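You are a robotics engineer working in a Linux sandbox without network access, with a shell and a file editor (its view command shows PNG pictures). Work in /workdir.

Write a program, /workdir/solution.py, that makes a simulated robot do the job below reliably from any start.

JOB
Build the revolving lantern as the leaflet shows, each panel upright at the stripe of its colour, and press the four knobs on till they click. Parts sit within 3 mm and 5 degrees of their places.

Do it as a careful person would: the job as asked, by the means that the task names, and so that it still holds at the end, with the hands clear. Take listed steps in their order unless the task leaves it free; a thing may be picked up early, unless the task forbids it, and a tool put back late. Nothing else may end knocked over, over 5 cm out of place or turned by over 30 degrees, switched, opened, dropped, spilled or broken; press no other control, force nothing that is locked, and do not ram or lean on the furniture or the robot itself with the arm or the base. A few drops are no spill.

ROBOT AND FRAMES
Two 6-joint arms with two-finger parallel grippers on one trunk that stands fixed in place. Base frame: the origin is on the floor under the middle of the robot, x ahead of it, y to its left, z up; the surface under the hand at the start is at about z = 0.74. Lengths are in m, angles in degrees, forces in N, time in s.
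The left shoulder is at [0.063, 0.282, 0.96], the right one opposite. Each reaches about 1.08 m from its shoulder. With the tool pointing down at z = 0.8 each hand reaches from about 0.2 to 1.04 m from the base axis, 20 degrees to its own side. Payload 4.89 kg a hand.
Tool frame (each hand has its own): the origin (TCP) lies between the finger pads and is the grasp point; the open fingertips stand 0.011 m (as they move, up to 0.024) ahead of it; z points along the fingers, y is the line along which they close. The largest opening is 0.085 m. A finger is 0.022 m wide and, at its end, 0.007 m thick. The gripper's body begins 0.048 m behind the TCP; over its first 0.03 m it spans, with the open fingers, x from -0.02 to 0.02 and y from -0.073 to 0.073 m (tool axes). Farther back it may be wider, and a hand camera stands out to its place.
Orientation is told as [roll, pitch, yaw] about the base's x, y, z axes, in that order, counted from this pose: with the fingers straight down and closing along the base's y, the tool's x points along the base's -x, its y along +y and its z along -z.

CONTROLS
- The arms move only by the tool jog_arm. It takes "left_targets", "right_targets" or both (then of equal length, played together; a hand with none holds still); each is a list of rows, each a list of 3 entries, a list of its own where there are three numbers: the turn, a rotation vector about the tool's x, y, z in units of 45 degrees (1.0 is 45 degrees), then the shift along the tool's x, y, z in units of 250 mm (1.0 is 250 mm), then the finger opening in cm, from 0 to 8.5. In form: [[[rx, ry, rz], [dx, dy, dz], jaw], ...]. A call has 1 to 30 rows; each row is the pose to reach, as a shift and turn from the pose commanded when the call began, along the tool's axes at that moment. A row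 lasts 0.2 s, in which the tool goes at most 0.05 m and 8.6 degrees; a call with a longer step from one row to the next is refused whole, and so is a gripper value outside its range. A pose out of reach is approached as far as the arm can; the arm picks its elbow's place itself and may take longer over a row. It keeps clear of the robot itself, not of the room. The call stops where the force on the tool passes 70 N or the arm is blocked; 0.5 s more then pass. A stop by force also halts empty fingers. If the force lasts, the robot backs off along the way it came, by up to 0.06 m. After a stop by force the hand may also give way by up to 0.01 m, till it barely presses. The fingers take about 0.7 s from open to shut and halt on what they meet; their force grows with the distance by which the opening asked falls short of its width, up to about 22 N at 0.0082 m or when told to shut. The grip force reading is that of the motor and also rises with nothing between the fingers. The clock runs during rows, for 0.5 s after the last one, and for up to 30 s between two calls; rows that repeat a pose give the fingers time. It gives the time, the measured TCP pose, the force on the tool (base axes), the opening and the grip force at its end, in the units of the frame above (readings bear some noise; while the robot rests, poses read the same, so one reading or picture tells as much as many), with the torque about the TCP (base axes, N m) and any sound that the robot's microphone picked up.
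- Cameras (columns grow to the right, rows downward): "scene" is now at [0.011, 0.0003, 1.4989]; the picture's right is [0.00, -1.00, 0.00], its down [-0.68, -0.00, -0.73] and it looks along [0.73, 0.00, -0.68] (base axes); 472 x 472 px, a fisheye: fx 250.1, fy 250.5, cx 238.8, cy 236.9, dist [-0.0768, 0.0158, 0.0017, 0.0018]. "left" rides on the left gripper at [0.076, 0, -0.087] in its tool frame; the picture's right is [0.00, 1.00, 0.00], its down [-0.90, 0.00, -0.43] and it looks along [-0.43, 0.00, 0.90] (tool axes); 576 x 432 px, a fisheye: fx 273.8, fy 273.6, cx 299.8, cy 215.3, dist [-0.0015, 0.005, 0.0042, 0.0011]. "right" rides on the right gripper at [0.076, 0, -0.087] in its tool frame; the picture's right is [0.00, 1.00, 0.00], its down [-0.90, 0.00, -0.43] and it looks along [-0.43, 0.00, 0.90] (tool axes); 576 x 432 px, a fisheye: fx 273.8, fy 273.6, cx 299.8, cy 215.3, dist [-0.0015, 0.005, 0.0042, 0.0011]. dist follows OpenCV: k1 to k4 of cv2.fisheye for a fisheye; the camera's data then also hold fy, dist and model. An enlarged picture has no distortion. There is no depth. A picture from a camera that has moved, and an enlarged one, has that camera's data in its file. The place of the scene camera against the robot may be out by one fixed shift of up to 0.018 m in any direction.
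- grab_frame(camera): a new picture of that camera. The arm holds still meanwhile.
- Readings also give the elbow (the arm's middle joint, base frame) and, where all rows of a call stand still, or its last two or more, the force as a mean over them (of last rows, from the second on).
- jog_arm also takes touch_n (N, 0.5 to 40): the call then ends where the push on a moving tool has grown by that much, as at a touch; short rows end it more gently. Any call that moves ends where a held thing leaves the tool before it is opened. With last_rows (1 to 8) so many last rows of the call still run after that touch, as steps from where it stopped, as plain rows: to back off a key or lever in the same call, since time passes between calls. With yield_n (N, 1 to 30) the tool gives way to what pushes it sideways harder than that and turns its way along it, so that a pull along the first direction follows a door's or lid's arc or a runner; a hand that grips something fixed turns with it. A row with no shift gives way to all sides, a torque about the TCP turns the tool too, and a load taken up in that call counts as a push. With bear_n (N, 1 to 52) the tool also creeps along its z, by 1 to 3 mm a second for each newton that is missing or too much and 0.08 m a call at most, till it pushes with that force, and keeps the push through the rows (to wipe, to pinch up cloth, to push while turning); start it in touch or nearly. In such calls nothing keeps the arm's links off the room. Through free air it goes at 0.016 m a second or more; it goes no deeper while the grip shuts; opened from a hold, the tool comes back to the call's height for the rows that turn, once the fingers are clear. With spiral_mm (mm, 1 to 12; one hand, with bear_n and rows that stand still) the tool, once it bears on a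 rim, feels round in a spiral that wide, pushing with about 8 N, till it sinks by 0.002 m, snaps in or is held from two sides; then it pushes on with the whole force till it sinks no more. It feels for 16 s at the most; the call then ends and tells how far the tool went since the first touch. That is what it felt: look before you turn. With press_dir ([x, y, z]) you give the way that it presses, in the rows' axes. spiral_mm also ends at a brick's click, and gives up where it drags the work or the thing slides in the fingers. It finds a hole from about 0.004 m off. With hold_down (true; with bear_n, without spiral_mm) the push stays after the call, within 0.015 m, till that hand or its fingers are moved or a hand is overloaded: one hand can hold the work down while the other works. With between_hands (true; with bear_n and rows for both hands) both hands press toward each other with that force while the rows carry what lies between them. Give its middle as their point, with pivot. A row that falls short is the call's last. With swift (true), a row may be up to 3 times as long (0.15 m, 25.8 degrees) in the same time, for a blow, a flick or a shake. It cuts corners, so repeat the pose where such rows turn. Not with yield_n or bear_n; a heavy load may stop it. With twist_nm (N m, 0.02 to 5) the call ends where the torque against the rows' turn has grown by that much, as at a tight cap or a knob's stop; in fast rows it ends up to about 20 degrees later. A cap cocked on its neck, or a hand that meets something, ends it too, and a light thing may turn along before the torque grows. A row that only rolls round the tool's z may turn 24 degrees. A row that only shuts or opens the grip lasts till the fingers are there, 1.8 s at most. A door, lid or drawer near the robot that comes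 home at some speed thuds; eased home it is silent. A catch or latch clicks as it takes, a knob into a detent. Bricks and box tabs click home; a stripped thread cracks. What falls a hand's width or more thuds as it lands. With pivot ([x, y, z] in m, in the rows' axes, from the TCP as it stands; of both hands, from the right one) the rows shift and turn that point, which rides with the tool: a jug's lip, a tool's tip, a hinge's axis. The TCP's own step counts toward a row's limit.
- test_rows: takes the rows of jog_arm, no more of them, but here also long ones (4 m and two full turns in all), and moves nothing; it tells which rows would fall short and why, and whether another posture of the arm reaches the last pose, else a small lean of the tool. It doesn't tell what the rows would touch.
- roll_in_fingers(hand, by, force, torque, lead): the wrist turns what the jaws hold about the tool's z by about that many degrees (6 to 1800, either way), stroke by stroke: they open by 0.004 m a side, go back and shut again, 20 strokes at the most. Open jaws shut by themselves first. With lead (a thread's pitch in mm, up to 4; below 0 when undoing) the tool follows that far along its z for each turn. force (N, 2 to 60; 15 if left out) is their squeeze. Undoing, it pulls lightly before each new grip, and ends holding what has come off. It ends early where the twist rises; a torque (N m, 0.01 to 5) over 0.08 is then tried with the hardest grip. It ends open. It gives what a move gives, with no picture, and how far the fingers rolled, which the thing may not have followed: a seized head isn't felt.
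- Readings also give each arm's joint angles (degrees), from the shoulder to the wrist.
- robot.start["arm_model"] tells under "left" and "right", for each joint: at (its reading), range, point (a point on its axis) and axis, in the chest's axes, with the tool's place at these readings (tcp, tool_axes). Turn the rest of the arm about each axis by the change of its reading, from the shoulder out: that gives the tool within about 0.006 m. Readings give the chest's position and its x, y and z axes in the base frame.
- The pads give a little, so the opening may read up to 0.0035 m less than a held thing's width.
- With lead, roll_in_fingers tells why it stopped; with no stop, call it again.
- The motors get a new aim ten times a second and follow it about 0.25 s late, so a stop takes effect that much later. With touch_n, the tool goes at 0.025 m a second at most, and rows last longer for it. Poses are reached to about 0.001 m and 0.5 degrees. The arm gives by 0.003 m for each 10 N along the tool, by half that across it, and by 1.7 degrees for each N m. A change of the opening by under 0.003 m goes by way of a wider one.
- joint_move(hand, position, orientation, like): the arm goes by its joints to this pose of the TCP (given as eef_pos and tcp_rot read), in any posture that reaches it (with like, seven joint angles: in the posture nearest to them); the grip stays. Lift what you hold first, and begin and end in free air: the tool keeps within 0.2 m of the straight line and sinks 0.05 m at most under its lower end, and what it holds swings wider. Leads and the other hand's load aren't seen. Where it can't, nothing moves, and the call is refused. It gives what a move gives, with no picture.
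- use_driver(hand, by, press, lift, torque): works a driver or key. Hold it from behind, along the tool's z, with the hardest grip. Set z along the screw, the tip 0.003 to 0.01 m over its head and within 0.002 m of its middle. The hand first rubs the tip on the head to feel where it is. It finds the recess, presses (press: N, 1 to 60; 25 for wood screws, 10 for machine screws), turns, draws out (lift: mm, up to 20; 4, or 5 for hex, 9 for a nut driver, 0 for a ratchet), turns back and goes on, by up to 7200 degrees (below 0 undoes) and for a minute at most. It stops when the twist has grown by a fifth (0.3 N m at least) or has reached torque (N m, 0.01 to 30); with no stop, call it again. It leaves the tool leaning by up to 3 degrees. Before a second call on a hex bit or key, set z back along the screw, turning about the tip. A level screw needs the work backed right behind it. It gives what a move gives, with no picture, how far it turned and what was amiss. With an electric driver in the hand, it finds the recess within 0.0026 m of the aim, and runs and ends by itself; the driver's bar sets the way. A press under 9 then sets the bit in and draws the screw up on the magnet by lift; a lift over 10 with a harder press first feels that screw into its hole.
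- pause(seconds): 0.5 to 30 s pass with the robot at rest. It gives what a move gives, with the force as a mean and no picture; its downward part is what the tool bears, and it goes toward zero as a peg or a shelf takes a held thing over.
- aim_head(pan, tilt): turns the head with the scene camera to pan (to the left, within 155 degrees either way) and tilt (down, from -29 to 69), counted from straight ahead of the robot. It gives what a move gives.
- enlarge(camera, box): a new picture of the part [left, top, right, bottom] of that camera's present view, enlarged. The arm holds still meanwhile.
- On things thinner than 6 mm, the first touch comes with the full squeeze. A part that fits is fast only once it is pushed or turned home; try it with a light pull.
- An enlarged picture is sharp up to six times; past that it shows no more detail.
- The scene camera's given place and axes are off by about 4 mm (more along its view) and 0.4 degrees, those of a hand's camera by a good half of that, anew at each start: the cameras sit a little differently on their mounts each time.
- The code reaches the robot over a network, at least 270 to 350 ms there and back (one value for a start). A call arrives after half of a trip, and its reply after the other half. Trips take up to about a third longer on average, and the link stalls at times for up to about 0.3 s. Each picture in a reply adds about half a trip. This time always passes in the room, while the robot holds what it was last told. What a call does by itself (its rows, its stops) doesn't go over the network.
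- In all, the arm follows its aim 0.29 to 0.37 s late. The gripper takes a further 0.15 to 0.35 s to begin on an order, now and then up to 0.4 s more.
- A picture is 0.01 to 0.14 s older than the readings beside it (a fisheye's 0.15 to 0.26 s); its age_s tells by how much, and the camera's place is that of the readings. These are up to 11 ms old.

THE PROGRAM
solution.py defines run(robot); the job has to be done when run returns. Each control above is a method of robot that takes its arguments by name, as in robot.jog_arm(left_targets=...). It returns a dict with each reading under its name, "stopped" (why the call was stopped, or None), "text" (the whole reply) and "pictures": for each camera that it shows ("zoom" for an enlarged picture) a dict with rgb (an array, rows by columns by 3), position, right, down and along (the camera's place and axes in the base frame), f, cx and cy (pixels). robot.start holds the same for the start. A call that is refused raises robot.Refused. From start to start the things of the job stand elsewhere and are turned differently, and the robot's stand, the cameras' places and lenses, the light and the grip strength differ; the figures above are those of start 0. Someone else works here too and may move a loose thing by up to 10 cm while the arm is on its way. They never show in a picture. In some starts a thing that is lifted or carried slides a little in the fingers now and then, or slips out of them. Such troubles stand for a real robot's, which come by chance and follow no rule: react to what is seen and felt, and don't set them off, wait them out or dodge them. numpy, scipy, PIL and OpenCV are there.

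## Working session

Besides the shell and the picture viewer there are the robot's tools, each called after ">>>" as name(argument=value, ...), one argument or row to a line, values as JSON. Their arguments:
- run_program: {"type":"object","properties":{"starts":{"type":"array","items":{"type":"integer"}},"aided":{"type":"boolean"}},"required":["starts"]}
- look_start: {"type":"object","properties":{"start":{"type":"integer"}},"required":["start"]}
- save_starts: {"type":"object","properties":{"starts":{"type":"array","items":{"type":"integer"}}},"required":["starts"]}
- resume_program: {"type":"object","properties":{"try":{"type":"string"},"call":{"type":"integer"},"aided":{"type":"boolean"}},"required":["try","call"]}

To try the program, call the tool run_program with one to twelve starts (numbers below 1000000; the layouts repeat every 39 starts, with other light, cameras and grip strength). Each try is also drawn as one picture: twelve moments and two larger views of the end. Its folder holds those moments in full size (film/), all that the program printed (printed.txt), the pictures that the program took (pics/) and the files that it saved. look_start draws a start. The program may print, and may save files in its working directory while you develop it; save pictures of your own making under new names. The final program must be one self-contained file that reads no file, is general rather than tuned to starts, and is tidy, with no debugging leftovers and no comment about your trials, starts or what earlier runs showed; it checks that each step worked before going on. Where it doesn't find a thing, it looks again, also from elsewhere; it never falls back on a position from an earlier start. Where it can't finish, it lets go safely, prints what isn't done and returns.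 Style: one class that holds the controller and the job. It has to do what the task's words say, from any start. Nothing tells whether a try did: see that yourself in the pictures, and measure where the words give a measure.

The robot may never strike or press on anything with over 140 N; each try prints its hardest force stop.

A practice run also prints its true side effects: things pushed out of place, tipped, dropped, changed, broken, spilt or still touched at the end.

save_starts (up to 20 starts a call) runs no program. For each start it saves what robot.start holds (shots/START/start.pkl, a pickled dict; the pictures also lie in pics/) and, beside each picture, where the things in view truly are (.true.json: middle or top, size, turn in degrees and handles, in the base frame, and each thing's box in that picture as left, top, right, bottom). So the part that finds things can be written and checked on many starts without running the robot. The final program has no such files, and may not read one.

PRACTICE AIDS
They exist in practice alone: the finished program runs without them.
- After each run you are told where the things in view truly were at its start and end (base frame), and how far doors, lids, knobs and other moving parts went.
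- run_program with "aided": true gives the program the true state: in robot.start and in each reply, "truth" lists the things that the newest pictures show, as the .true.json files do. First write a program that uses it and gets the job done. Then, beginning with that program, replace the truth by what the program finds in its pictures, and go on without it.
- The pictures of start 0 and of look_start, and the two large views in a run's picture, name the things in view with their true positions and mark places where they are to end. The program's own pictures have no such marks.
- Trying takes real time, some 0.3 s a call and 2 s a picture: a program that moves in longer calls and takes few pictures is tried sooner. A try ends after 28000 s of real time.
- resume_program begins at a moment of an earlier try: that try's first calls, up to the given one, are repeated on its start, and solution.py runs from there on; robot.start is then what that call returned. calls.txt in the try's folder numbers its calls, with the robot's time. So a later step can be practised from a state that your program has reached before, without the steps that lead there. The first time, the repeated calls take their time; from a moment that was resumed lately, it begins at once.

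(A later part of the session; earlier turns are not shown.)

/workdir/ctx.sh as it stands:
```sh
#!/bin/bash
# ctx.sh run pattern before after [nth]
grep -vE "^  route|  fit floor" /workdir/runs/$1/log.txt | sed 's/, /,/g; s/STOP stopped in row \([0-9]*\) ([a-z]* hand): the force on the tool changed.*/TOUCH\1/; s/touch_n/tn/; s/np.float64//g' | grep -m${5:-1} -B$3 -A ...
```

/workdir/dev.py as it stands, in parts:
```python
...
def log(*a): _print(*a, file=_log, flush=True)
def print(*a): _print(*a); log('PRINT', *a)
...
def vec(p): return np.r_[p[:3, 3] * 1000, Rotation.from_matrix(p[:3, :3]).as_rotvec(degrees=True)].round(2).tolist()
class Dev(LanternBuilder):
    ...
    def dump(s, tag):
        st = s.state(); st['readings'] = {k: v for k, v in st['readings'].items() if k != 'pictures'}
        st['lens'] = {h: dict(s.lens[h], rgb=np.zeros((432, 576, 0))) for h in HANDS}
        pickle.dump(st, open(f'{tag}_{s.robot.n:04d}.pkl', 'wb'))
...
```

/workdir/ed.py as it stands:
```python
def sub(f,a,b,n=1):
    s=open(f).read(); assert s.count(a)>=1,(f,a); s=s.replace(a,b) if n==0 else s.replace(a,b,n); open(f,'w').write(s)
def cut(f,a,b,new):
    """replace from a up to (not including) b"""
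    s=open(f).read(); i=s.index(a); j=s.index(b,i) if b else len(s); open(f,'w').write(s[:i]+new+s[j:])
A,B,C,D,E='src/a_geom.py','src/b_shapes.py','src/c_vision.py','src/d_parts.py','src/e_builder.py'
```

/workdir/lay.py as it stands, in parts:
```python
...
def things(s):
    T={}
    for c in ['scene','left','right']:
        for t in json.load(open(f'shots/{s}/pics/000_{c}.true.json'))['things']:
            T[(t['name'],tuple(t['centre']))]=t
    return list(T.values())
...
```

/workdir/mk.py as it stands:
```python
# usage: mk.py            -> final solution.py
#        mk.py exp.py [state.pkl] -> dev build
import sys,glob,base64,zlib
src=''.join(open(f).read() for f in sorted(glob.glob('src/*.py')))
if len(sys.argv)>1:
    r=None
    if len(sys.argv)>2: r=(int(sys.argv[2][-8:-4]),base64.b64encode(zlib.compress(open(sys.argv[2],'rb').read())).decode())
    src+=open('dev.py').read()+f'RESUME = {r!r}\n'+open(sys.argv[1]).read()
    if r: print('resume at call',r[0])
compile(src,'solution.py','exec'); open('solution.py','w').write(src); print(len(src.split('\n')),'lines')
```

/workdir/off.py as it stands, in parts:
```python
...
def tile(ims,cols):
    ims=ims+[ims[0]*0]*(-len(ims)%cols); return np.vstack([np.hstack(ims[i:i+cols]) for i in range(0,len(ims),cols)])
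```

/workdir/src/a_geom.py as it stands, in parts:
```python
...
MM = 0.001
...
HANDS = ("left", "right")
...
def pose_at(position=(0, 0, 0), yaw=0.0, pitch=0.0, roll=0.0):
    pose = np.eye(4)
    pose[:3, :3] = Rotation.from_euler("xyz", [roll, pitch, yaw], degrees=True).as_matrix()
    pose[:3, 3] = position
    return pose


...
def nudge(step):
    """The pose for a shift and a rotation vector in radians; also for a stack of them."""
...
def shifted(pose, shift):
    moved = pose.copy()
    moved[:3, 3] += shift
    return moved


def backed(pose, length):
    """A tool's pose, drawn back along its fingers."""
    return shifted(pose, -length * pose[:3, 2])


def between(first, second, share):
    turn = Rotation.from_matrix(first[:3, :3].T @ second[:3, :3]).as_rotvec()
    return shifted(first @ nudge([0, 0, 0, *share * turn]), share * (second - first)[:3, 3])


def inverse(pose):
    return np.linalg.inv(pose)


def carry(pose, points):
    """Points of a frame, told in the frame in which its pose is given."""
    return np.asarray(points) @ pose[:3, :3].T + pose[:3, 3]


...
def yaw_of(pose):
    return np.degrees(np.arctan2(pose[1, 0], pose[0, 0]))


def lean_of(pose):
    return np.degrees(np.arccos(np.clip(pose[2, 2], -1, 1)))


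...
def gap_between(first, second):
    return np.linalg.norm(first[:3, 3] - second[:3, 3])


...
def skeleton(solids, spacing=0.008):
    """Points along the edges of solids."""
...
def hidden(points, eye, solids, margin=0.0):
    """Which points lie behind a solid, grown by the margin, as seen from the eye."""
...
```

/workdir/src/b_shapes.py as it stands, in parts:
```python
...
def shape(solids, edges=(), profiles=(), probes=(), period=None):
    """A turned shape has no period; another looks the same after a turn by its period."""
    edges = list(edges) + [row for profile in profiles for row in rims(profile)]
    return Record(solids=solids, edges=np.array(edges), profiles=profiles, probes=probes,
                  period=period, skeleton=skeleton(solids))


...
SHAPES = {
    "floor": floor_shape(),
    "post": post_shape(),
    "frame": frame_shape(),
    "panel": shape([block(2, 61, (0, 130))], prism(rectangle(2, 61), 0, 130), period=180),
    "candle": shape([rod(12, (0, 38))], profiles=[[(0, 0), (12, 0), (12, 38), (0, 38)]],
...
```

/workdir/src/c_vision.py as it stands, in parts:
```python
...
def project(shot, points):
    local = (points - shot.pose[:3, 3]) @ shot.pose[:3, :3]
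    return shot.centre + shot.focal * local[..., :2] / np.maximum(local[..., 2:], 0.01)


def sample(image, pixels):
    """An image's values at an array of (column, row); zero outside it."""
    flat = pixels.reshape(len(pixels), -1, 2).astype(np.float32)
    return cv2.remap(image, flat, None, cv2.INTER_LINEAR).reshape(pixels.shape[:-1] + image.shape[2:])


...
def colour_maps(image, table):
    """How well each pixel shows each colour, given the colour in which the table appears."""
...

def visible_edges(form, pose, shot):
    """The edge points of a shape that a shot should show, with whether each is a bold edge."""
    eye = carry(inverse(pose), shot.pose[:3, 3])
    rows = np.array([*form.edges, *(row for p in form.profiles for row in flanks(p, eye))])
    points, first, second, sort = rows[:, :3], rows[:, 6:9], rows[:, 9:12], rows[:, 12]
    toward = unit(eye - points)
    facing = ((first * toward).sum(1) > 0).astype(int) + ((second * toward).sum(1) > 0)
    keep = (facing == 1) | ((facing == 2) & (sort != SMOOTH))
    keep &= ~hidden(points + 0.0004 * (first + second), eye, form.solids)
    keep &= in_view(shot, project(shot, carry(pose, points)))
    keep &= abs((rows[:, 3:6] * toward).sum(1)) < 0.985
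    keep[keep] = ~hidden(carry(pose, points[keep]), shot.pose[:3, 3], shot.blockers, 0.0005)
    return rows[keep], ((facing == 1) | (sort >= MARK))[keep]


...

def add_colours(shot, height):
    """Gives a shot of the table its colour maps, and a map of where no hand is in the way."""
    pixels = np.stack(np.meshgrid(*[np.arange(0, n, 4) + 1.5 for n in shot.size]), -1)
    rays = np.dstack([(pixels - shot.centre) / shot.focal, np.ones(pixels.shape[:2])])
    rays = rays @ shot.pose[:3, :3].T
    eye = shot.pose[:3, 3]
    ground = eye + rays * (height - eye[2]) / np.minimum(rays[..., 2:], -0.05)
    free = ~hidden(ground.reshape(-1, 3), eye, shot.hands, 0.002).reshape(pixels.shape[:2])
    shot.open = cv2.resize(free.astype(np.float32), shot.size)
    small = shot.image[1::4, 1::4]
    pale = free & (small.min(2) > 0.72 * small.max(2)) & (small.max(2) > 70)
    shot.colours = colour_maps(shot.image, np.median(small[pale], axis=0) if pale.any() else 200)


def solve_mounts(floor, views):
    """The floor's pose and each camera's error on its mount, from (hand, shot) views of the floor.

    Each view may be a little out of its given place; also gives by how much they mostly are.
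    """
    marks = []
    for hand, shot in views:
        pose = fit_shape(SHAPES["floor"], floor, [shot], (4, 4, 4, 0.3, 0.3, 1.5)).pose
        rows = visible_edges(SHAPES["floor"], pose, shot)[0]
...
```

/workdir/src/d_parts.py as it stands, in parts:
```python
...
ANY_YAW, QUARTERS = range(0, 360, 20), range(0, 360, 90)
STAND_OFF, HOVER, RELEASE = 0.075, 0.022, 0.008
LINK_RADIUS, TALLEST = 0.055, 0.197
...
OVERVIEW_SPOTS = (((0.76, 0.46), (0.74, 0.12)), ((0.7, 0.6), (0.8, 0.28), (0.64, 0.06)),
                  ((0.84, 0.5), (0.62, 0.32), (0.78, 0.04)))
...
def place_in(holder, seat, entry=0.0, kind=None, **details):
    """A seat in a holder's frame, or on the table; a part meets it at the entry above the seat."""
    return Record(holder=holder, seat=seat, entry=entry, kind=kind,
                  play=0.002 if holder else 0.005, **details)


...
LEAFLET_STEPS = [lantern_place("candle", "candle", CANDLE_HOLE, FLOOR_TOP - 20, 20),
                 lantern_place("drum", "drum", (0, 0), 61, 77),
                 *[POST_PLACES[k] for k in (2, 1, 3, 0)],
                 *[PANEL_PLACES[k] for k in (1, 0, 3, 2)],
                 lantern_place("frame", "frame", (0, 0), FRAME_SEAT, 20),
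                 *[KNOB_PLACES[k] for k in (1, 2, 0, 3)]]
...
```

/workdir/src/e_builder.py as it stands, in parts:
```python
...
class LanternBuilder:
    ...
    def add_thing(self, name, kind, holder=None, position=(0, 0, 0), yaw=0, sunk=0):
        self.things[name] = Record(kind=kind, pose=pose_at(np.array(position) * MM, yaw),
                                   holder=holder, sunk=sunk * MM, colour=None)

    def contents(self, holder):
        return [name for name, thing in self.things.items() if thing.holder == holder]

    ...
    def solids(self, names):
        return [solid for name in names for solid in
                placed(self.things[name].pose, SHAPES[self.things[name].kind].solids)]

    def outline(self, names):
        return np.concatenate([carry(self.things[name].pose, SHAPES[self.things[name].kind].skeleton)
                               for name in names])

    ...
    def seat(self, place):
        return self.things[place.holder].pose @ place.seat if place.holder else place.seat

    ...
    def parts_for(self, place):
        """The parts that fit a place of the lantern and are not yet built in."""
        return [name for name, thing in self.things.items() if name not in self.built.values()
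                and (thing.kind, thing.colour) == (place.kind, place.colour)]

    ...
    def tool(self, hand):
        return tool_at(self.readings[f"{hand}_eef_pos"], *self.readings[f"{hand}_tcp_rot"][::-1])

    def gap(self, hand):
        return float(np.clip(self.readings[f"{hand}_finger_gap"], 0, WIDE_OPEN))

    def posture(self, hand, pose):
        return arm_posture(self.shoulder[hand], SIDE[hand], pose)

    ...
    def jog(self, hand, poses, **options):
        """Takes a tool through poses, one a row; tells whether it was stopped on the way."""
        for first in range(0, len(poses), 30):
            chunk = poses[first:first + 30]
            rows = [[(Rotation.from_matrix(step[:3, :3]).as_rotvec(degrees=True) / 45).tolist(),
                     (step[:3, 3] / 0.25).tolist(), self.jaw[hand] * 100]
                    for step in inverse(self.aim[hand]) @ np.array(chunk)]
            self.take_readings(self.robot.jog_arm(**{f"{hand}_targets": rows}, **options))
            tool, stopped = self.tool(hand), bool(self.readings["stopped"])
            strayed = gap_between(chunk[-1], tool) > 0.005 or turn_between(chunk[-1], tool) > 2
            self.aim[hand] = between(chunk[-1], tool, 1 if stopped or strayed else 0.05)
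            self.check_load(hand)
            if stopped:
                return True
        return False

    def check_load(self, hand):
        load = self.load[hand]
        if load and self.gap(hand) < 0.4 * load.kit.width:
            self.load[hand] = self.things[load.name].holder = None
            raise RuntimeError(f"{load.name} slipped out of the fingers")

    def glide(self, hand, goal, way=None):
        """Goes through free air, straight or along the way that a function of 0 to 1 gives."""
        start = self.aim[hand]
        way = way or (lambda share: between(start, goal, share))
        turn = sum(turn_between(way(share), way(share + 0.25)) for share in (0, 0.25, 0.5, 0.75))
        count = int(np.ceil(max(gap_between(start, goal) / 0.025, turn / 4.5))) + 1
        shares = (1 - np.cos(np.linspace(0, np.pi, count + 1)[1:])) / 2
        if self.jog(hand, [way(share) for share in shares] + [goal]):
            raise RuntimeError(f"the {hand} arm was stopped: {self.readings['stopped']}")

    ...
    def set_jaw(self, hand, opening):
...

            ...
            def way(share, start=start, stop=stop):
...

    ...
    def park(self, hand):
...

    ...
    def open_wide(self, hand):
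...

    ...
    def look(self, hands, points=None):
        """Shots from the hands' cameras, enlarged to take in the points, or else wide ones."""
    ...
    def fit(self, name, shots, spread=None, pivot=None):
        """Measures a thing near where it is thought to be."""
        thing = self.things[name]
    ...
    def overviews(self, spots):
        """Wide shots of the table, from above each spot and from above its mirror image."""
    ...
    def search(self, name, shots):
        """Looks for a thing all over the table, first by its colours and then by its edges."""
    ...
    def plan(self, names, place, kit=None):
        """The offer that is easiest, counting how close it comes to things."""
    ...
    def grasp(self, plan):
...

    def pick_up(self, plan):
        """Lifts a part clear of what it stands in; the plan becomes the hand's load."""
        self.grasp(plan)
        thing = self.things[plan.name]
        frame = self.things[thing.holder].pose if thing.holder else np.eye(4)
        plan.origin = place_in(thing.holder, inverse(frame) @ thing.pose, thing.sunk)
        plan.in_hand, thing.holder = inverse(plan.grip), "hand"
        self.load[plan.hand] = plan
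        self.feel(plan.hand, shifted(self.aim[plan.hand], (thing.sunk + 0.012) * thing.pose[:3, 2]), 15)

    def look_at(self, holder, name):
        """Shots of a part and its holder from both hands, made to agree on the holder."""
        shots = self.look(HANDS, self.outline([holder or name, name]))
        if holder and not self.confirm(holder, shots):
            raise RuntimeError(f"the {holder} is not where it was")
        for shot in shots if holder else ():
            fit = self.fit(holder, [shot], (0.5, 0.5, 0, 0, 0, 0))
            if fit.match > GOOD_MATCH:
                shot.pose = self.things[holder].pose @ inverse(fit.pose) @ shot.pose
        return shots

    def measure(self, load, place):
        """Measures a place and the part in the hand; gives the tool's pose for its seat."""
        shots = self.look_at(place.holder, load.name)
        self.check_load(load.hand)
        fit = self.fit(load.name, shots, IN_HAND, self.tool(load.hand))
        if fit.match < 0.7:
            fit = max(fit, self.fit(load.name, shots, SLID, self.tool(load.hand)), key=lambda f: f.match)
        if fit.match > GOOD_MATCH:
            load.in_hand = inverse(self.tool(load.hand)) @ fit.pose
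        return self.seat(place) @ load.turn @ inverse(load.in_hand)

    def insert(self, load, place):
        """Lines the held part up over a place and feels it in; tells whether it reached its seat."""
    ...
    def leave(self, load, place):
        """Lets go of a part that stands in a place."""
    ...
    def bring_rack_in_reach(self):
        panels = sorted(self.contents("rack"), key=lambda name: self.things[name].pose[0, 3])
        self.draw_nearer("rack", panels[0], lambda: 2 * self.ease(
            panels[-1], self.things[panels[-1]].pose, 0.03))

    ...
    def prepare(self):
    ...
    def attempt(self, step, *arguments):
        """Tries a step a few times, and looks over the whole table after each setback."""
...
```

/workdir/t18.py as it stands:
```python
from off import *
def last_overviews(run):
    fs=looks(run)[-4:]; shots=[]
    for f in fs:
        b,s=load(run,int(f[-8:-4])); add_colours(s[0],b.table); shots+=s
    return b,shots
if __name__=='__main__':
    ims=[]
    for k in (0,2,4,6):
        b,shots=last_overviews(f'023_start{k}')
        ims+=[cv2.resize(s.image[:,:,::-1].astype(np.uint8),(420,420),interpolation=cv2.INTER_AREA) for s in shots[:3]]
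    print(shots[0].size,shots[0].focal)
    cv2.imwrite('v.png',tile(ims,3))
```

```bash
cd /workdir && python - <<'EOF'
from ed import *
cut(C,'def add_colours','def solve_mounts','''def uncovered(shot, solids, height):
    """A map of where a shot looks down to the table's height past the solids."""
    pixels = np.stack(np.meshgrid(*[np.arange(0, n, 4) + 1.5 for n in shot.size]), -1)
    rays = np.dstack([(pixels - shot.centre) / shot.focal, np.ones(pixels.shape[:2])])
    rays = rays @ shot.pose[:3, :3].T
    eye = shot.pose[:3, 3]
    ground = eye + rays * (height - eye[2]) / np.minimum(rays[..., 2:], -0.05)
    free = ~hidden(ground.reshape(-1, 3), eye, solids, 0.002).reshape(pixels.shape[:2])
    return cv2.resize(free.astype(np.float32), shot.size)


def add_colours(shot, height):
    """Gives a shot of the table its colour maps, and a map of where no hand is in the way."""
    shot.open, image = uncovered(shot, shot.hands, height), shot.image
    pale = (shot.open > 0.5) & (image.min(2) > 0.72 * image.max(2)) & (image.max(2) > 70)
    shot.colours = colour_maps(image, np.median(image[pale], axis=0) if pale.any() else 200)


''')
sub(C,'def visible_edges','''def search_space(form, shots, signs, spot, count):
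    """The best few poses, of any lean, for a shape that fell near a spot of the table.

    Each shot has a map of signs: above zero where it shows the shape, below where it cannot be.
    """
    random = np.random.default_rng(0)
    middle = (form.skeleton.min(0) + form.skeleton.max(0)) / 2
    points = 0.93 * random.permutation(form.skeleton - middle)[:48]
    radius = np.linalg.norm(points, axis=1).max()
    poses = nudge(np.c_[spot + random.uniform((-0.2, -0.2, 0), (0.2, 0.2, 0.12), (30000, 3)),
                        Rotation.random(30000, random).as_rotvec()])[:, None]
    for size in np.geomspace(0.02, 0.001, 24):
        placings = points @ poses[..., :3, :3].swapaxes(-1, -2) + poses[..., None, :3, 3]
        scores = sum(sample(cv2.GaussianBlur(sign, (0, 0), size * shot.focal), project(
            shot, placings)).mean(-1) for shot, sign in zip(shots, signs))
        scores -= 100 * np.maximum(spot[2] - placings[..., 2].min(-1), 0) + (poses[..., 2, 2] < -0.3)
        order = np.argsort(-scores.max(1))[:150]
        best = poses[order, scores[order].argmax(1)]
        steps = random.normal(0, 0.6 * size, (len(best), 24, 6)) / np.repeat([1, radius], 3)
        steps[:, 0] = 0
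        poses = best[:, None] @ nudge(steps.reshape(-1, 6)).reshape(len(best), -1, 4, 4)
    found = []
    for pose in best @ pose_at(-middle):
        if all(gap_between(pose, other) > 0.012 for other in found):
            found.append(pose)
    return found[:count]


def visible_edges''')
EOF
cat > t19.py <<'EOF'
from t18 import *
import re
def colour_of(t): return t.colour or {'post':'wood'}[t.kind]
ims=[]
for k in (0,2,4,6):
    b,shots=last_overviews(f'023_start{k}')
    for name in b.contents('rack'):
        t=b.things[name]; f0=b.fit(name,shots,(2,2,2,3,3,3)); t0=time.time()
        others=[o for o in b.things if o!=name]
        like=[o for o in others if t.colour in [p[3] for p in SHAPES[b.things[o].kind].probes]]
        signs=[s.open*uncovered(s,b.solids(like),b.table)*np.maximum(s.colours[t.colour]-.4,-.4*uncovered(s,b.solids(others),b.table)) for s in shots]
        home=t.pose; out=[]
        cands=search_space(SHAPES['panel'],shots,signs,np.r_[home[:2,3],b.table],4); t1=time.time()
        for p in cands:
            t.pose=p; f=b.fit(name,shots,(2,2,2,2,2,2),p@pose_at((0,0,.065))); out.append(f)
        t.pose=home
        print(k,t.colour,f'home m{f0.match:.2f} |',' | '.join(f"m{f.match:.2f} {carry(f.pose,(0,0,.065)).round(3)} l{lean_of(f.pose):.0f}" for f in out),f'{t1-t0:.1f}+{time.time()-t1:.1f}s',flush=True)
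EOF
python t19.py
```

```text
0 yellow home m0.73 | m0.78 [0.757 0.176 0.809] l88 | m0.97 [0.751 0.173 0.822] l28 | m0.81 [0.748 0.174 0.812] l24 | m0.72 [0.751 0.173 0.819] l91 4.3+2.6s
0 blue home m0.78 | m0.40 [0.743 0.058 0.817] l7 | m0.45 [0.775 0.05  0.82 ] l13 | m0.52 [0.787 0.126 0.808] l103 | m0.23 [0.735 0.05  0.858] l45 4.1+2.3s
0 red home m0.79 | m0.88 [0.831 0.172 0.81 ] l90 | m0.83 [0.834 0.176 0.807] l78 | m0.84 [0.829 0.177 0.819] l105 | m0.59 [0.809 0.139 0.853] l46 3.7+3.0s
0 green home m0.95 | m0.44 [0.855 0.147 0.837] l37 | m0.38 [0.9   0.171 0.798] l99 | m0.45 [0.888 0.171 0.816] l81 | m0.69 [0.857 0.16  0.828] l94 3.7+3.0s
2 yellow home m0.53 | m0.99 [0.684 0.157 0.741] l90 | m0.71 [0.685 0.157 0.764] l68 | m0.77 [0.686 0.152 0.754] l100 | m0.89 [0.694 0.155 0.741] l90 3.8+2.9s
2 blue home m0.33 | m0.98 [0.839 0.106 0.822] l30 | m0.37 [0.84  0.102 0.816] l24 | m0.72 [0.85  0.102 0.81 ] l82 | m0.78 [0.839 0.108 0.811] l20 3.6+2.1s
2 red home m0.84 | m0.38 [0.864 0.113 0.805] l44 | m0.48 [0.859 0.108 0.801] l37 | m0.22 [0.885 0.106 0.82 ] l40 | m0.28 [0.743 0.129 0.796] l35 3.6+2.1s
2 green home m0.80 | m0.54 [ 0.719 -0.093  0.78 ] l93 | m0.41 [ 0.726 -0.11   0.763] l88 | m0.00 [ 0.72  -0.097  0.756] l92 | m0.88 [ 0.737 -0.093  0.763] l84 3.6+2.0s
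4 yellow home m0.39 | m0.67 [0.715 0.171 0.792] l93 | m0.58 [0.708 0.19  0.787] l67 | m0.34 [0.699 0.171 0.805] l5 | m0.37 [0.703 0.166 0.806] l5 3.9+3.1s
4 blue home m0.96 | m0.96 [0.846 0.224 0.812] l7 | m0.88 [0.87  0.231 0.81 ] l26 | m0.81 [0.874 0.233 0.807] l99 | m0.89 [0.871 0.219 0.808] l82 3.5+2.6s
4 red home m0.34 | m0.71 [0.88  0.24  0.803] l99 | m0.82 [0.873 0.23  0.818] l88 | m0.83 [0.868 0.225 0.824] l100 | m0.82 [0.873 0.237 0.819] l28 3.4+1.9s
4 green home m0.16 | m0.73 [0.9   0.166 0.83 ] l38 | m0.98 [0.899 0.169 0.83 ] l55 | m0.55 [0.905 0.169 0.829] l55 | m0.91 [0.902 0.167 0.827] l35 3.7+2.8s
6 yellow home m0.98 | m0.97 [0.751 0.248 0.804] l62 | m0.80 [0.751 0.252 0.802] l96 | m0.47 [0.782 0.244 0.814] l95 | m0.54 [0.785 0.223 0.806] l75 4.0+2.1s
6 blue home m0.35 | m0.46 [0.836 0.261 0.802] l99 | m0.56 [0.827 0.255 0.82 ] l28 | m0.32 [0.837 0.258 0.794] l93 | m0.53 [0.832 0.26  0.808] l29 3.5+2.7s
6 red home m0.46 | m0.95 [0.869 0.244 0.798] l46 | m0.79 [0.87  0.249 0.794] l45 | m0.77 [0.87  0.249 0.791] l89 | m0.77 [0.869 0.249 0.793] l91 3.5+2.6s
6 green home m0.45 | m0.94 [1.    0.242 0.761] l75 | m0.81 [0.996 0.239 0.766] l96 | m0.85 [0.993 0.24  0.769] l74 | m0.69 [0.991 0.24  0.766] l87 3.9+2.6s
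```

```bash
cd /workdir && python - <<'EOF'
from ed import *
# --- slips
sub(E,"holder=holder, sunk=sunk * MM, colour=None)","holder=holder, sunk=sunk * MM, colour=None, fell_from=None)")
sub(E,"            self.check_load(hand)\n            if stopped:","            self.check_loads()\n            if stopped:")
cut(E,"    def check_load(self, hand):","    def glide(",'''    def check_loads(self):
        """A part that has slipped out is taken to be where it came from until it is seen again."""
        for hand, load in self.load.items():
            if load and self.gap(hand) < 0.4 * load.kit.width:
                thing = self.things[load.name]
                thing.fell_from, thing.pose = thing.pose, self.seat(load.origin)
                self.leave(load, load.origin)
                raise RuntimeError(f"{load.name} slipped out of the fingers")

''')
sub(E,"        self.check_load(load.hand)\n","        self.check_loads()\n")
cut(E,"    def pick_up(self, plan):","    def look_at(",'''    def pick_up(self, plan):
        """Lifts a part straight up out of what it stands in; the plan becomes the hand's load."""
        self.grasp(plan)
        hand, thing = plan.hand, self.things[plan.name]
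        middle = thing.pose @ pose_at(thing.sunk / 2 * Z)
        righting = pose_at(middle[:3, 3], yaw_of(middle)) @ inverse(middle)
        frame = self.things[thing.holder].pose if thing.holder else np.eye(4)
        plan.origin = place_in(thing.holder, inverse(frame) @ righting @ thing.pose, thing.sunk)
        plan.in_hand, thing.holder = inverse(plan.grip), "hand"
        self.load[hand] = plan
        start, rise = righting @ self.tool(hand), thing.sunk + 0.012
        while rise < LIFT and self.posture(hand, shifted(start, (rise + 0.01) * Z)):
            rise += 0.01
        if self.feel(hand, shifted(start, rise * Z), 15):
            self.feel(hand, start, 3)
            self.leave(plan, plan.origin)
            raise RuntimeError(f"{plan.name} does not come free")

''')
sub(D,"STAND_OFF, HOVER, RELEASE = 0.075, 0.022, 0.008","STAND_OFF, LIFT, HOVER, RELEASE = 0.075, 0.07, 0.022, 0.008")
sub(E,"self.things[panels[-1]].pose, 0.03))","self.things[panels[-1]].pose, LIFT))")
EOF
cat > xdrop.py <<'EOF'
def experiment(b):
    rng=np.random.default_rng(int(b.tool('left')[0,3]*1e6))
    b.prepare(); b.attempt(b.bring_rack_in_reach); b.attempt(b.bring_floor_in_reach)
    feel=b.feel
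    def short(hand,goal,force,pace=.004):
        if force==15 and b.load[hand]:
            goal=between(b.aim[hand],goal,min(1,rng.uniform(.03,.06)/gap_between(b.aim[hand],goal)))
        return feel(hand,goal,force,pace)
    b.__class__.feel_=short
    for place in LEAFLET_STEPS[6:10]*2:
        names=b.parts_for(place); b.dump('state'); log('== DROP',place.title,'call',b.robot.n,'t')
        try:
            load=b.plan(names,place); Dev.feel=lambda s,*a: short(*a); b.pick_up(load); del Dev.feel
            hand=load.hand; t=b.things[load.name]
            t.holder,t.sunk=load.origin.holder,load.origin.entry; back=b.seat(load.origin)
            log('DROP',load.name,(t.pose-back)[:3,3]*1e3); b.load[hand]=None; t.pose=back
            b.set_jaw(hand,load.kit.width+.003); b.glide(hand,backed(b.aim[hand],.05)); b.open_wide(hand)
            f=b.fit(load.name,b.look([hand],b.outline([load.name]))); log('AFTER',load.name,round(f.match,2))
            if f.match<.8: break
        except RuntimeError as e:
            print('stop',place.title,e); break
    b.dump('state'); b.overviews(OVERVIEW_SPOTS[0])
    for h in HANDS: b.park(h)
EOF
python mk.py xdrop.py
```

```text
1658 lines
```

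>>> run_program(
  starts=[2,4,6,14,16,17],
)

```text
start 2: the program ran to its end; ended at 456 s after 173 calls; force stops 0; side effects: none; picture: runs/024_start2/film.png
truly, at the start (base frame, m): stub candle middle [0.814, -0.276, 0.759], turned -75.0 degrees; picture drum middle [0.913, 0.378, 0.784], turned 153.0 degrees; grooved post middle [0.722, -0.24, 0.836], turned -94.0 degrees; grooved post middle [0.718, -0.292, 0.836], turned -94.0 degrees; grooved post middle [0.715, -0.344, 0.836], turned -94.0 degrees; grooved post middle [0.711, -0.396, 0.836], turned -94.0 degrees; red blossom panel middle [0.944, 0.095, 0.813], turned -101.0 degrees; yellow butterfly panel middle [0.862, 0.11, 0.813], turned -101.0 degrees; green lotus panel middle [0.986, 0.087, 0.813], turned -101.0 degrees; blue moon panel middle [0.903, 0.103, 0.813], turned -101.0 degrees; top frame middle [0.756, -0.593, 0.744], turned -177.0 degrees; corner knob middle [0.741, 0.201, 0.752], turned 96.0 degrees; corner knob middle [0.829, 0.395, 0.752], turned -4.0 degrees; corner knob middle [0.866, 0.225, 0.752], turned -93.0 degrees; corner knob middle [0.81, 0.298, 0.752], turned 173.0 degrees; post block middle [0.717, -0.318, 0.755], turned -94.0 degrees
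truly, at the end (base frame, m): stub candle middle [0.814, -0.276, 0.759], turned -75.0 degrees; picture drum middle [0.913, 0.378, 0.784], turned 153.0 degrees; grooved post middle [0.722, -0.24, 0.836], turned -94.0 degrees; grooved post middle [0.718, -0.292, 0.836], turned -94.0 degrees; grooved post middle [0.715, -0.344, 0.836], turned -94.0 degrees; grooved post middle [0.711, -0.396, 0.836], turned -94.0 degrees; red blossom panel middle [0.843, 0.114, 0.813], turned -101.0 degrees; yellow butterfly panel middle [0.761, 0.131, 0.813], turned -101.0 degrees; green lotus panel middle [0.885, 0.108, 0.813], turned -101.0 degrees; blue moon panel middle [0.802, 0.12, 0.813], turned -101.0 degrees; top frame middle [0.756, -0.593, 0.744], turned -177.0 degrees; corner knob middle [0.707, 0.221, 0.752], turned 97.0 degrees; corner knob middle [0.829, 0.395, 0.752], turned -4.0 degrees; corner knob middle [0.866, 0.225, 0.752], turned -93.0 degrees; corner knob middle [0.81, 0.298, 0.752], turned 173.0 degrees

start 4: the program ran to its end; ended at 350 s after 129 calls; force stops 0; side effects: none; picture: runs/024_start4/film.png
truly, at the start (base frame, m): stub candle middle [0.712, -0.232, 0.759], turned -120.0 degrees; picture drum middle [0.691, 0.273, 0.784], turned -135.0 degrees; grooved post middle [0.775, -0.149, 0.836], turned -88.0 degrees; grooved post middle [0.777, -0.201, 0.836], turned -88.0 degrees; grooved post middle [0.778, -0.253, 0.836], turned -88.0 degrees; grooved post middle [0.78, -0.305, 0.836], turned -88.0 degrees; red blossom panel middle [0.892, 0.223, 0.813], turned -90.0 degrees; yellow butterfly panel middle [0.808, 0.224, 0.813], turned -90.0 degrees; green lotus panel middle [0.934, 0.223, 0.813], turned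 -90.0 degrees; blue moon panel middle [0.85, 0.223, 0.813], turned -90.0 degrees; top frame middle [0.953, -0.219, 0.744], turned 61.0 degrees; corner knob middle [0.637, 0.388, 0.752], turned -155.0 degrees; corner knob middle [0.727, 0.398, 0.752], turned -138.0 degrees; corner knob middle [0.89, 0.41, 0.752], turned -162.0 degrees; corner knob middle [0.84, 0.376, 0.752], turned -14.0 degrees; post block middle [0.778, -0.227, 0.755], turned -88.0 degrees
truly, at the end (base frame, m): stub candle middle [0.712, -0.232, 0.759], turned -120.0 degrees; picture drum middle [0.691, 0.273, 0.784], turned -135.0 degrees; grooved post middle [0.775, -0.149, 0.836], turned -88.0 degrees; grooved post middle [0.777, -0.201, 0.836], turned -88.0 degrees; grooved post middle [0.778, -0.253, 0.836], turned -88.0 degrees; grooved post middle [0.78, -0.305, 0.836], turned -88.0 degrees; red blossom panel middle [0.892, 0.223, 0.813], turned -90.0 degrees; yellow butterfly panel middle [0.808, 0.224, 0.813], turned -90.0 degrees; green lotus panel middle [0.932, 0.222, 0.813], turned -90.0 degrees; blue moon panel middle [0.85, 0.224, 0.813], turned -90.0 degrees; top frame middle [0.953, -0.219, 0.744], turned 61.0 degrees; corner knob middle [0.637, 0.388, 0.752], turned -155.0 degrees; corner knob middle [0.727, 0.398, 0.752], turned -138.0 degrees; corner knob middle [0.89, 0.41, 0.752], turned -162.0 degrees; corner knob middle [0.84, 0.376, 0.752], turned -14.0 degrees

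start 6: the program ran to its end; ended at 408 s after 147 calls; force stops 0; side effects: none; picture: runs/024_start6/film.png
truly, at the start (base frame, m): stub candle middle [0.645, -0.241, 0.759], turned -138.0 degrees; picture drum middle [0.716, 0.3, 0.784], turned 120.0 degrees; grooved post middle [0.749, -0.196, 0.836], turned -84.0 degrees; grooved post middle [0.755, -0.248, 0.836], turned -84.0 degrees; grooved post middle [0.76, -0.3, 0.836], turned -84.0 degrees; grooved post middle [0.765, -0.352, 0.836], turned -84.0 degrees; red blossom panel middle [0.928, 0.243, 0.813], turned -89.0 degrees; yellow butterfly panel middle [0.844, 0.241, 0.813], turned -89.0 degrees; green lotus panel middle [0.97, 0.244, 0.813], turned -89.0 degrees; blue moon panel middle [0.886, 0.242, 0.813], turned -89.0 degrees; top frame middle [0.934, -0.216, 0.744], turned -54.0 degrees; corner knob middle [0.671, 0.396, 0.752], turned -120.0 degrees; corner knob middle [0.718, 0.525, 0.752], turned -152.0 degrees; corner knob middle [0.807, 0.428, 0.752], turned -45.0 degrees; corner knob middle [0.921, 0.525, 0.752], turned -102.0 degrees; post block middle [0.757, -0.274, 0.755], turned -84.0 degrees
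truly, at the end (base frame, m): stub candle middle [0.645, -0.241, 0.759], turned -138.0 degrees; picture drum middle [0.716, 0.3, 0.784], turned 120.0 degrees; grooved post middle [0.749, -0.196, 0.836], turned -84.0 degrees; grooved post middle [0.755, -0.248, 0.836], turned -84.0 degrees; grooved post middle [0.76, -0.3, 0.836], turned -84.0 degrees; grooved post middle [0.765, -0.352, 0.836], turned -84.0 degrees; red blossom panel middle [0.89, 0.242, 0.813], turned -89.0 degrees; yellow butterfly panel middle [0.806, 0.242, 0.813], turned -89.0 degrees; green lotus panel middle [0.934, 0.244, 0.813], turned -89.0 degrees; blue moon panel middle [0.848, 0.241, 0.813], turned -89.0 degrees; top frame middle [0.934, -0.216, 0.744], turned -54.0 degrees; corner knob middle [0.671, 0.396, 0.752], turned -120.0 degrees; corner knob middle [0.718, 0.525, 0.752], turned -152.0 degrees; corner knob middle [0.807, 0.428, 0.752], turned -45.0 degrees; corner knob middle [0.921, 0.525, 0.752], turned -102.0 degrees

start 14: the program ran to its end; ended at 332 s after 116 calls; force stops 0; side effects: none; picture: runs/024_start14/film.png
truly, at the start (base frame, m): stub candle middle [0.779, -0.483, 0.759], turned -18.0 degrees; picture drum middle [0.754, 0.479, 0.784], turned -48.0 degrees; grooved post middle [0.697, -0.215, 0.836], turned -107.0 degrees; grooved post middle [0.682, -0.265, 0.836], turned -107.0 degrees; grooved post middle [0.667, -0.315, 0.836], turned -107.0 degrees; grooved post middle [0.652, -0.364, 0.836], turned -107.0 degrees; red blossom panel middle [0.876, 0.153, 0.813], turned -75.0 degrees; yellow butterfly panel middle [0.795, 0.132, 0.813], turned -75.0 degrees; green lotus panel middle [0.917, 0.164, 0.813], turned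 -75.0 degrees; blue moon panel middle [0.836, 0.142, 0.813], turned -75.0 degrees; top frame middle [0.925, -0.299, 0.744], turned 12.0 degrees; corner knob middle [0.704, 0.119, 0.752], turned 164.0 degrees; corner knob middle [0.701, 0.312, 0.752], turned 151.0 degrees; corner knob middle [0.628, 0.171, 0.752], turned 30.0 degrees; corner knob middle [0.877, 0.319, 0.752], turned 21.0 degrees; post block middle [0.675, -0.29, 0.755], turned -107.0 degrees
truly, at the end (base frame, m): stub candle middle [0.779, -0.483, 0.759], turned -18.0 degrees; picture drum middle [0.754, 0.479, 0.784], turned -48.0 degrees; grooved post middle [0.697, -0.215, 0.836], turned -107.0 degrees; grooved post middle [0.682, -0.265, 0.836], turned -107.0 degrees; grooved post middle [0.667, -0.315, 0.836], turned -107.0 degrees; grooved post middle [0.652, -0.364, 0.836], turned -107.0 degrees; red blossom panel middle [0.876, 0.153, 0.813], turned -75.0 degrees; yellow butterfly panel middle [0.795, 0.131, 0.813], turned -75.0 degrees; green lotus panel middle [0.917, 0.164, 0.813], turned -75.0 degrees; blue moon panel middle [0.833, 0.14, 0.813], turned -75.0 degrees; top frame middle [0.925, -0.299, 0.744], turned 12.0 degrees; corner knob middle [0.704, 0.119, 0.752], turned 164.0 degrees; corner knob middle [0.701, 0.312, 0.752], turned 151.0 degrees; corner knob middle [0.628, 0.171, 0.752], turned 30.0 degrees; corner knob middle [0.877, 0.319, 0.752], turned 21.0 degrees

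start 16: the program ran to its end; ended at 402 s after 156 calls; force stops 0; side effects: none; picture: runs/024_start16/film.png
truly, at the start (base frame, m): stub candle middle [0.717, -0.106, 0.759], turned -13.0 degrees; picture drum middle [1.006, 0.258, 0.784], turned -142.0 degrees; grooved post middle [0.844, -0.209, 0.836], turned -98.0 degrees; grooved post middle [0.836, -0.26, 0.836], turned -98.0 degrees; grooved post middle [0.828, -0.312, 0.836], turned -98.0 degrees; grooved post middle [0.821, -0.363, 0.836], turned -98.0 degrees; red blossom panel middle [0.832, 0.192, 0.813], turned -77.0 degrees; yellow butterfly panel middle [0.75, 0.173, 0.813], turned -77.0 degrees; green lotus panel middle [0.873, 0.202, 0.813], turned -77.0 degrees; blue moon panel middle [0.791, 0.183, 0.813], turned -77.0 degrees; top frame middle [1.009, -0.225, 0.744], turned -87.0 degrees; corner knob middle [0.752, 0.355, 0.752], turned -106.0 degrees; corner knob middle [0.924, 0.44, 0.752], turned 159.0 degrees; corner knob middle [0.834, 0.341, 0.752], turned -177.0 degrees; corner knob middle [0.978, 0.404, 0.752], turned -144.0 degrees; panel block middle [0.815, 0.188, 0.753], turned -77.0 degrees
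truly, at the end (base frame, m): stub candle middle [0.716, -0.166, 0.759], turned -13.0 degrees; picture drum middle [1.006, 0.258, 0.784], turned -142.0 degrees; grooved post middle [0.844, -0.209, 0.836], turned -98.0 degrees; grooved post middle [0.836, -0.26, 0.836], turned -98.0 degrees; grooved post middle [0.828, -0.312, 0.836], turned -98.0 degrees; grooved post middle [0.821, -0.363, 0.836], turned -98.0 degrees; red blossom panel middle [0.832, 0.192, 0.813], turned -77.0 degrees; yellow butterfly panel middle [0.75, 0.173, 0.813], turned -77.0 degrees; green lotus panel middle [0.87, 0.198, 0.822], turned -78.0 degrees; blue moon panel middle [0.8, 0.185, 0.813], turned -77.0 degrees; top frame middle [1.009, -0.225, 0.744], turned -87.0 degrees; corner knob middle [0.752, 0.355, 0.752], turned -106.0 degrees; corner knob middle [0.924, 0.44, 0.752], turned 159.0 degrees; corner knob middle [0.834, 0.341, 0.752], turned -177.0 degrees; corner knob middle [0.978, 0.404, 0.752], turned -144.0 degrees

start 17: the program ran to its end; ended at 315 s after 116 calls; force stops 0; side effects: none; picture: runs/024_start17/film.png
truly, at the start (base frame, m): stub candle middle [0.974, -0.377, 0.759], turned -170.0 degrees; picture drum middle [0.761, 0.531, 0.784], turned -92.0 degrees; grooved post middle [0.674, -0.174, 0.836], turned -98.0 degrees; grooved post middle [0.666, -0.226, 0.836], turned -98.0 degrees; grooved post middle [0.658, -0.277, 0.836], turned -98.0 degrees; grooved post middle [0.651, -0.329, 0.836], turned -98.0 degrees; red blossom panel middle [0.87, 0.253, 0.813], turned -79.0 degrees; yellow butterfly panel middle [0.787, 0.237, 0.813], turned -79.0 degrees; green lotus panel middle [0.911, 0.261, 0.813], turned -79.0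 degrees; blue moon panel middle [0.828, 0.245, 0.813], turned -79.0 degrees; top frame middle [0.914, -0.19, 0.744], turned 178.0 degrees; corner knob middle [0.709, 0.322, 0.752], turned -89.0 degrees; corner knob middle [0.645, 0.396, 0.752], turned -56.0 degrees; corner knob middle [0.865, 0.414, 0.752], turned -64.0 degrees; corner knob middle [0.646, 0.349, 0.752], turned -11.0 degrees; post block middle [0.662, -0.252, 0.755], turned -98.0 degrees
truly, at the end (base frame, m): stub candle middle [0.974, -0.377, 0.759], turned -170.0 degrees; picture drum middle [0.761, 0.531, 0.784], turned -92.0 degrees; grooved post middle [0.674, -0.174, 0.836], turned -98.0 degrees; grooved post middle [0.666, -0.226, 0.836], turned -98.0 degrees; grooved post middle [0.658, -0.277, 0.836], turned -98.0 degrees; grooved post middle [0.651, -0.329, 0.836], turned -98.0 degrees; red blossom panel middle [0.869, 0.253, 0.813], turned -79.0 degrees; yellow butterfly panel middle [0.787, 0.237, 0.813], turned -79.0 degrees; green lotus panel middle [0.911, 0.261, 0.813], turned -79.0 degrees; blue moon panel middle [0.826, 0.245, 0.813], turned -79.0 degrees; top frame middle [0.914, -0.19, 0.744], turned 178.0 degrees; corner knob middle [0.709, 0.322, 0.752], turned -89.0 degrees; corner knob middle [0.645, 0.396, 0.752], turned -56.0 degrees; corner knob middle [0.865, 0.414, 0.752], turned -64.0 degrees; corner knob middle [0.646, 0.349, 0.752], turned -11.0 degrees
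```

```bash
cd /workdir && for s in 2 4 6 14 16 17; do echo "## $s"; grep -E "^DROP|^AFTER" runs/024_start$s/log.txt | paste - - | cut -c1-110; done; grep -E "PRINT" runs/024_start*/log.txt; W=170 ./ctx.sh 024_start16 "^DROP" 9 5 2 | tail -17
python - <<'EOF'
import sys,os; sys.path.insert(0,'/workdir')
from off import *
ims=[]
for k in (2,4,6,14,16,17):
    L=open(f'runs/024_start{k}/log.txt').read().split('\n'); i=max(i for i,l in enumerate(L) if l.startswith('AFTER'))
    import re; m=re.search(r'fit (panel) (\d) @(\d+)',L[i-1]); ims.append(cv2.resize(cv2.imread(f'runs/024_start{k}/fit_{int(m[3]):04d}_panel{m[2]}.jpg'),(400,400)))
cv2.imwrite('v.png',tile(ims,3))
EOF
```

```text
## 2
DROP panel 1 [ 0.464  -0.0858 33.5373]	AFTER panel 1 0.98
DROP panel 3 [-0.3413  0.6946 33.3681]	AFTER panel 3 0.62
## 4
DROP panel 1 [-1.1908 -0.0537 40.9021]	AFTER panel 1 1.0
DROP panel 3 [ 0.4837 -1.7261 54.2411]	AFTER panel 3 0.47
## 6
DROP panel 1 [ 2.0081  0.3724 56.9259]	AFTER panel 1 0.93
DROP panel 3 [ 0.011   0.279  42.1788]	AFTER panel 3 0.65
## 14
DROP panel 1 [ 0.9921  0.6036 32.0307]	AFTER panel 1 0.34
## 16
DROP panel 1 [-0.4379 -0.0724 38.5983]	AFTER panel 1 0.98
DROP panel 3 [-0.5162  0.7756 44.4234]	AFTER panel 3 0.5
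## 17
DROP panel 1 [-0.4127 -1.3714 37.5754]	AFTER panel 1 0.67
AFTER panel 1 0.98
--
   j128 t336.1 l n6  p[0.8605,0.2284,0.9449] r[3.4,-10.0,-77.4] F[0.3,0.0,0.2] T[0.0,-0.03,-0.04] g0.0847  
  fit rack @130 m0.94 d[-0.66,-0.17,0.0,0.0,0.0,0.12] at[0.816  0.1879 0.7392] 0.3s
  fit panel 3 @130 m0.98 d[0.34,0.53,0.0,0.0,0.02,-0.16] at[0.8776 0.2034 0.7471] 0.3s
   j131 t340.8 l n1  p[0.8605,0.2284,0.9454] r[3.4,-10.0,-77.5] F[-0.8,-0.7,0.4] T[-0.02,0.0,0.01] g0.0176  
   j132 t342.3 l n3  p[0.8604,0.2277,0.9312] r[3.4,-10.0,-77.4] F[0.6,0.6,0.1] T[0.01,-0.04,0.03] g0.0176  
   j133 t346.3 l n15 {'tn': 5} p[0.8658,0.2179,0.8763] r[3.4,-10.0,-77.5] F[0.5,0.2,0.0] T[-0.01,0.0,-0.01] g0.0176  
   j134 t348.1 l n4 {'tn': 3} p[0.8661,0.2189,0.8724] r[3.4,-10.0,-77.5] F[-0.3,-0.6,-0.5] T[0.02,-0.01,-0.01] g0.0176  
   j135 t349.6 l n1  p[0.8661,0.2188,0.8724] r[3.4,-10.0,-77.5] F[0.3,-0.2,0.9] T[0.03,-0.01,0.03] g0.0039  
   j136 t353.0 l n12 {'tn': 15} p[0.8707,0.2195,0.9173] r[1.0,-9.9,-77.0] F[-0.6,-0.6,0.4] T[-0.04,0.02,0.01] g0.0039  
DROP panel 3 [-0.5162  0.7756 44.4234]
   j137 t354.8 l n1  p[0.8707,0.2196,0.9173] r[1.0,-9.9,-77.0] F[-0.5,0.0,0.3] T[-0.01,0.01,0.0] g0.0075  
   j138 t356.8 l n5  p[0.8679,0.2285,0.9664] r[1.0,-9.9,-77.0] F[-1.0,0.0,0.0] T[0.03,-0.02,0.02] g0.0075  
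   j139 t358.7 l n1  p[0.868,0.2284,0.9663] r[1.0,-9.9,-77.0] F[0.2,0.1,1.2] T[0.01,-0.02,-0.01] g0.0852  
  fit panel 3 @141 m0.50 d[0.54,0.33,-0.0,-0.0,-0.93,-0.55] at[0.8775 0.2037 0.7471] 0.3s
AFTER panel 3 0.5
```

View /workdir/v.png

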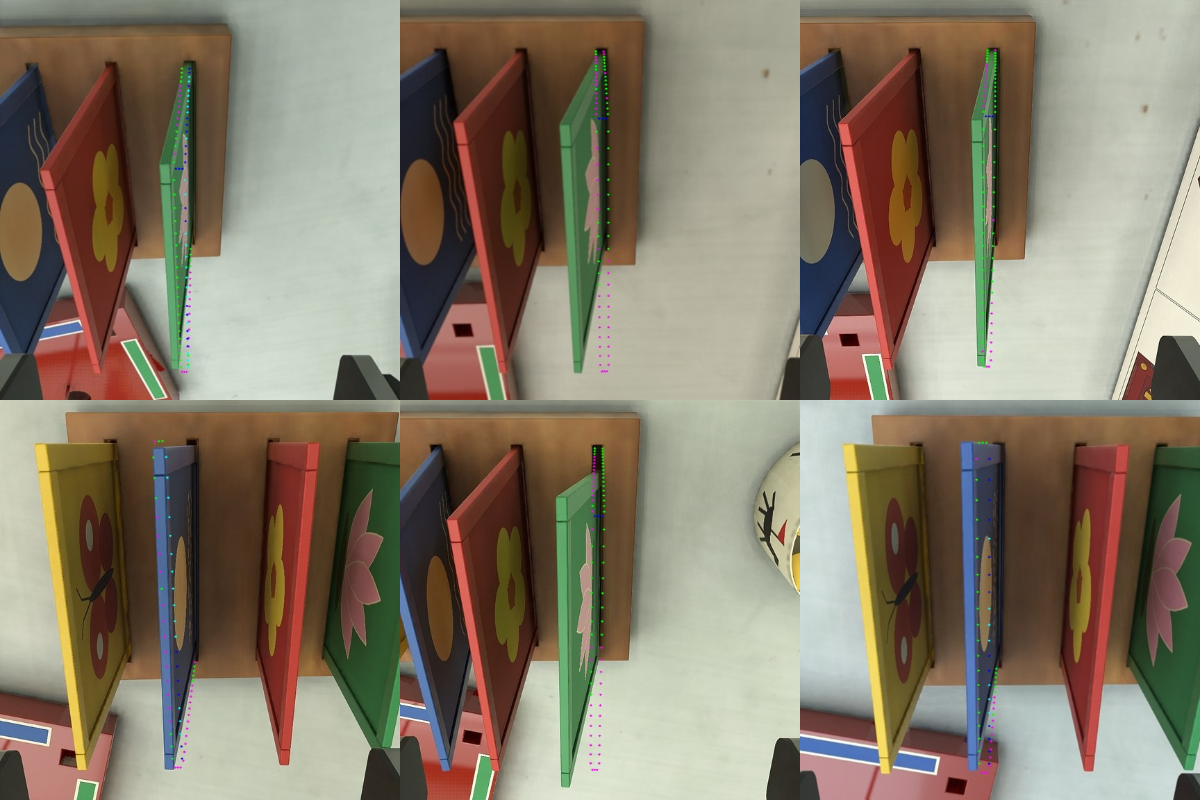

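```bash
cd /workdir && cat > t20.py <<'EOF'
from off import *
import re
for k in (2,4,6,14,16,17):
    L=open(f'runs/024_start{k}/log.txt').read().split('\n'); i=max(i for i,l in enumerate(L) if l.startswith('AFTER'))
    m=re.search(r'fit (panel \d) @(\d+)',L[i-1]); b,shots=load(f'024_start{k}',int(m[2])); t=b.things[m[1]]; p0=t.pose; out=[]
    for sp,leans in (((1,2,0,0,2,1),(0,)),((1,2,0,0,3,1),(0,)),((1,2,0,0,2,1),(-3,3)),((1,2,0,0,1,1),(-4,-2,2,4))):
        fs=[]
        for a in leans:
            t.pose=p0@pose_at((0,0,.009),0,a)@pose_at((0,0,-.009)); fs.append(b.fit(m[1],shots,sp))
        f=max(fs,key=lambda f:f.match); out.append(f"m{f.match:.2f} {np.array(vec(inverse(p0)@f.pose)).round(1)[[0,1,4,5]]}")
    print(k,' | '.join(out))
EOF
python t20.py
```

```text
2 m0.62 [-0.5 -0.3 -3.4  0. ] | m0.62 [-0.3 -0.2 -3.5  0. ] | m1.00 [ 1.2  1.3 -6.4 -0.1] | m1.00 [ 1.1  1.2 -6.3 -0.1]
4 m0.47 [-0.7 -0.3  0.2 -0. ] | m1.00 [ 0.9 -2.4 -6.1 -0.3] | m1.00 [ 1.  -2.2 -6.2 -0.3] | m1.00 [ 0.9 -2.4 -6.1 -0.3]
6 m0.65 [-0.7  1.1 -2.5 -0.6] | m0.65 [ 0.5  1.  -3.5 -1.8] | m1.00 [ 0.9  0.4 -4.7 -0.1] | m1.00 [ 0.9  0.4 -4.7 -0.1]
14 m0.34 [-1.   0.8 -4.5  1.6] | m0.97 [ 1.  -0.8 -6.2 -0. ] | m1.00 [-0.4 -0.6 -5.6 -0. ] | m1.00 [-0.4 -0.6 -5.6 -0. ]
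16 m0.50 [ 0.5  0.3 -0.9 -0.6] | m0.50 [ 0.6  0.3 -0.9 -0.6] | m0.75 [ 1.  -2.4 -7.  -1.7] | m0.70 [ 0.6 -0.4 -5.2 -1.4]
17 m0.67 [-0.9 -0.3 -3.3 -0.1] | m0.98 [-0.5 -0.1 -5.6 -0. ] | m0.98 [-0.4 -0.1 -5.7 -0.1] | m0.98 [-0.4 -0.1 -5.6 -0.1]
```

```bash
cd /workdir && cat >> t20.py <<'EOF'
    print('   p0',lean_of(p0).round(2),'fit lean',lean_of(f.pose).round(2),[ (n,lean_of(b.things[n].pose).round(1)) for n in b.contents('rack')])
EOF
python t20.py | grep p0
```

```text
   p0 0.0 fit lean 6.31 [('panel 0', np.float64(3.3)), ('panel 1', np.float64(0.0)), ('panel 2', np.float64(3.3)), ('panel 3', np.float64(4.0))]
   p0 0.0 fit lean 6.07 [('panel 0', np.float64(3.3)), ('panel 1', np.float64(0.0)), ('panel 2', np.float64(3.4)), ('panel 3', np.float64(4.0))]
   p0 0.0 fit lean 4.69 [('panel 0', np.float64(3.4)), ('panel 1', np.float64(0.0)), ('panel 2', np.float64(3.6)), ('panel 3', np.float64(4.0))]
   p0 0.0 fit lean 5.56 [('panel 0', np.float64(3.4)), ('panel 1', np.float64(4.0)), ('panel 2', np.float64(3.4)), ('panel 3', np.float64(3.4))]
   p0 0.0 fit lean 5.21 [('panel 0', np.float64(3.4)), ('panel 1', np.float64(0.0)), ('panel 2', np.float64(3.6)), ('panel 3', np.float64(4.0))]
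   p0 0.0 fit lean 5.65 [('panel 0', np.float64(3.4)), ('panel 1', np.float64(4.0)), ('panel 2', np.float64(3.5)), ('panel 3', np.float64(3.8))]
```

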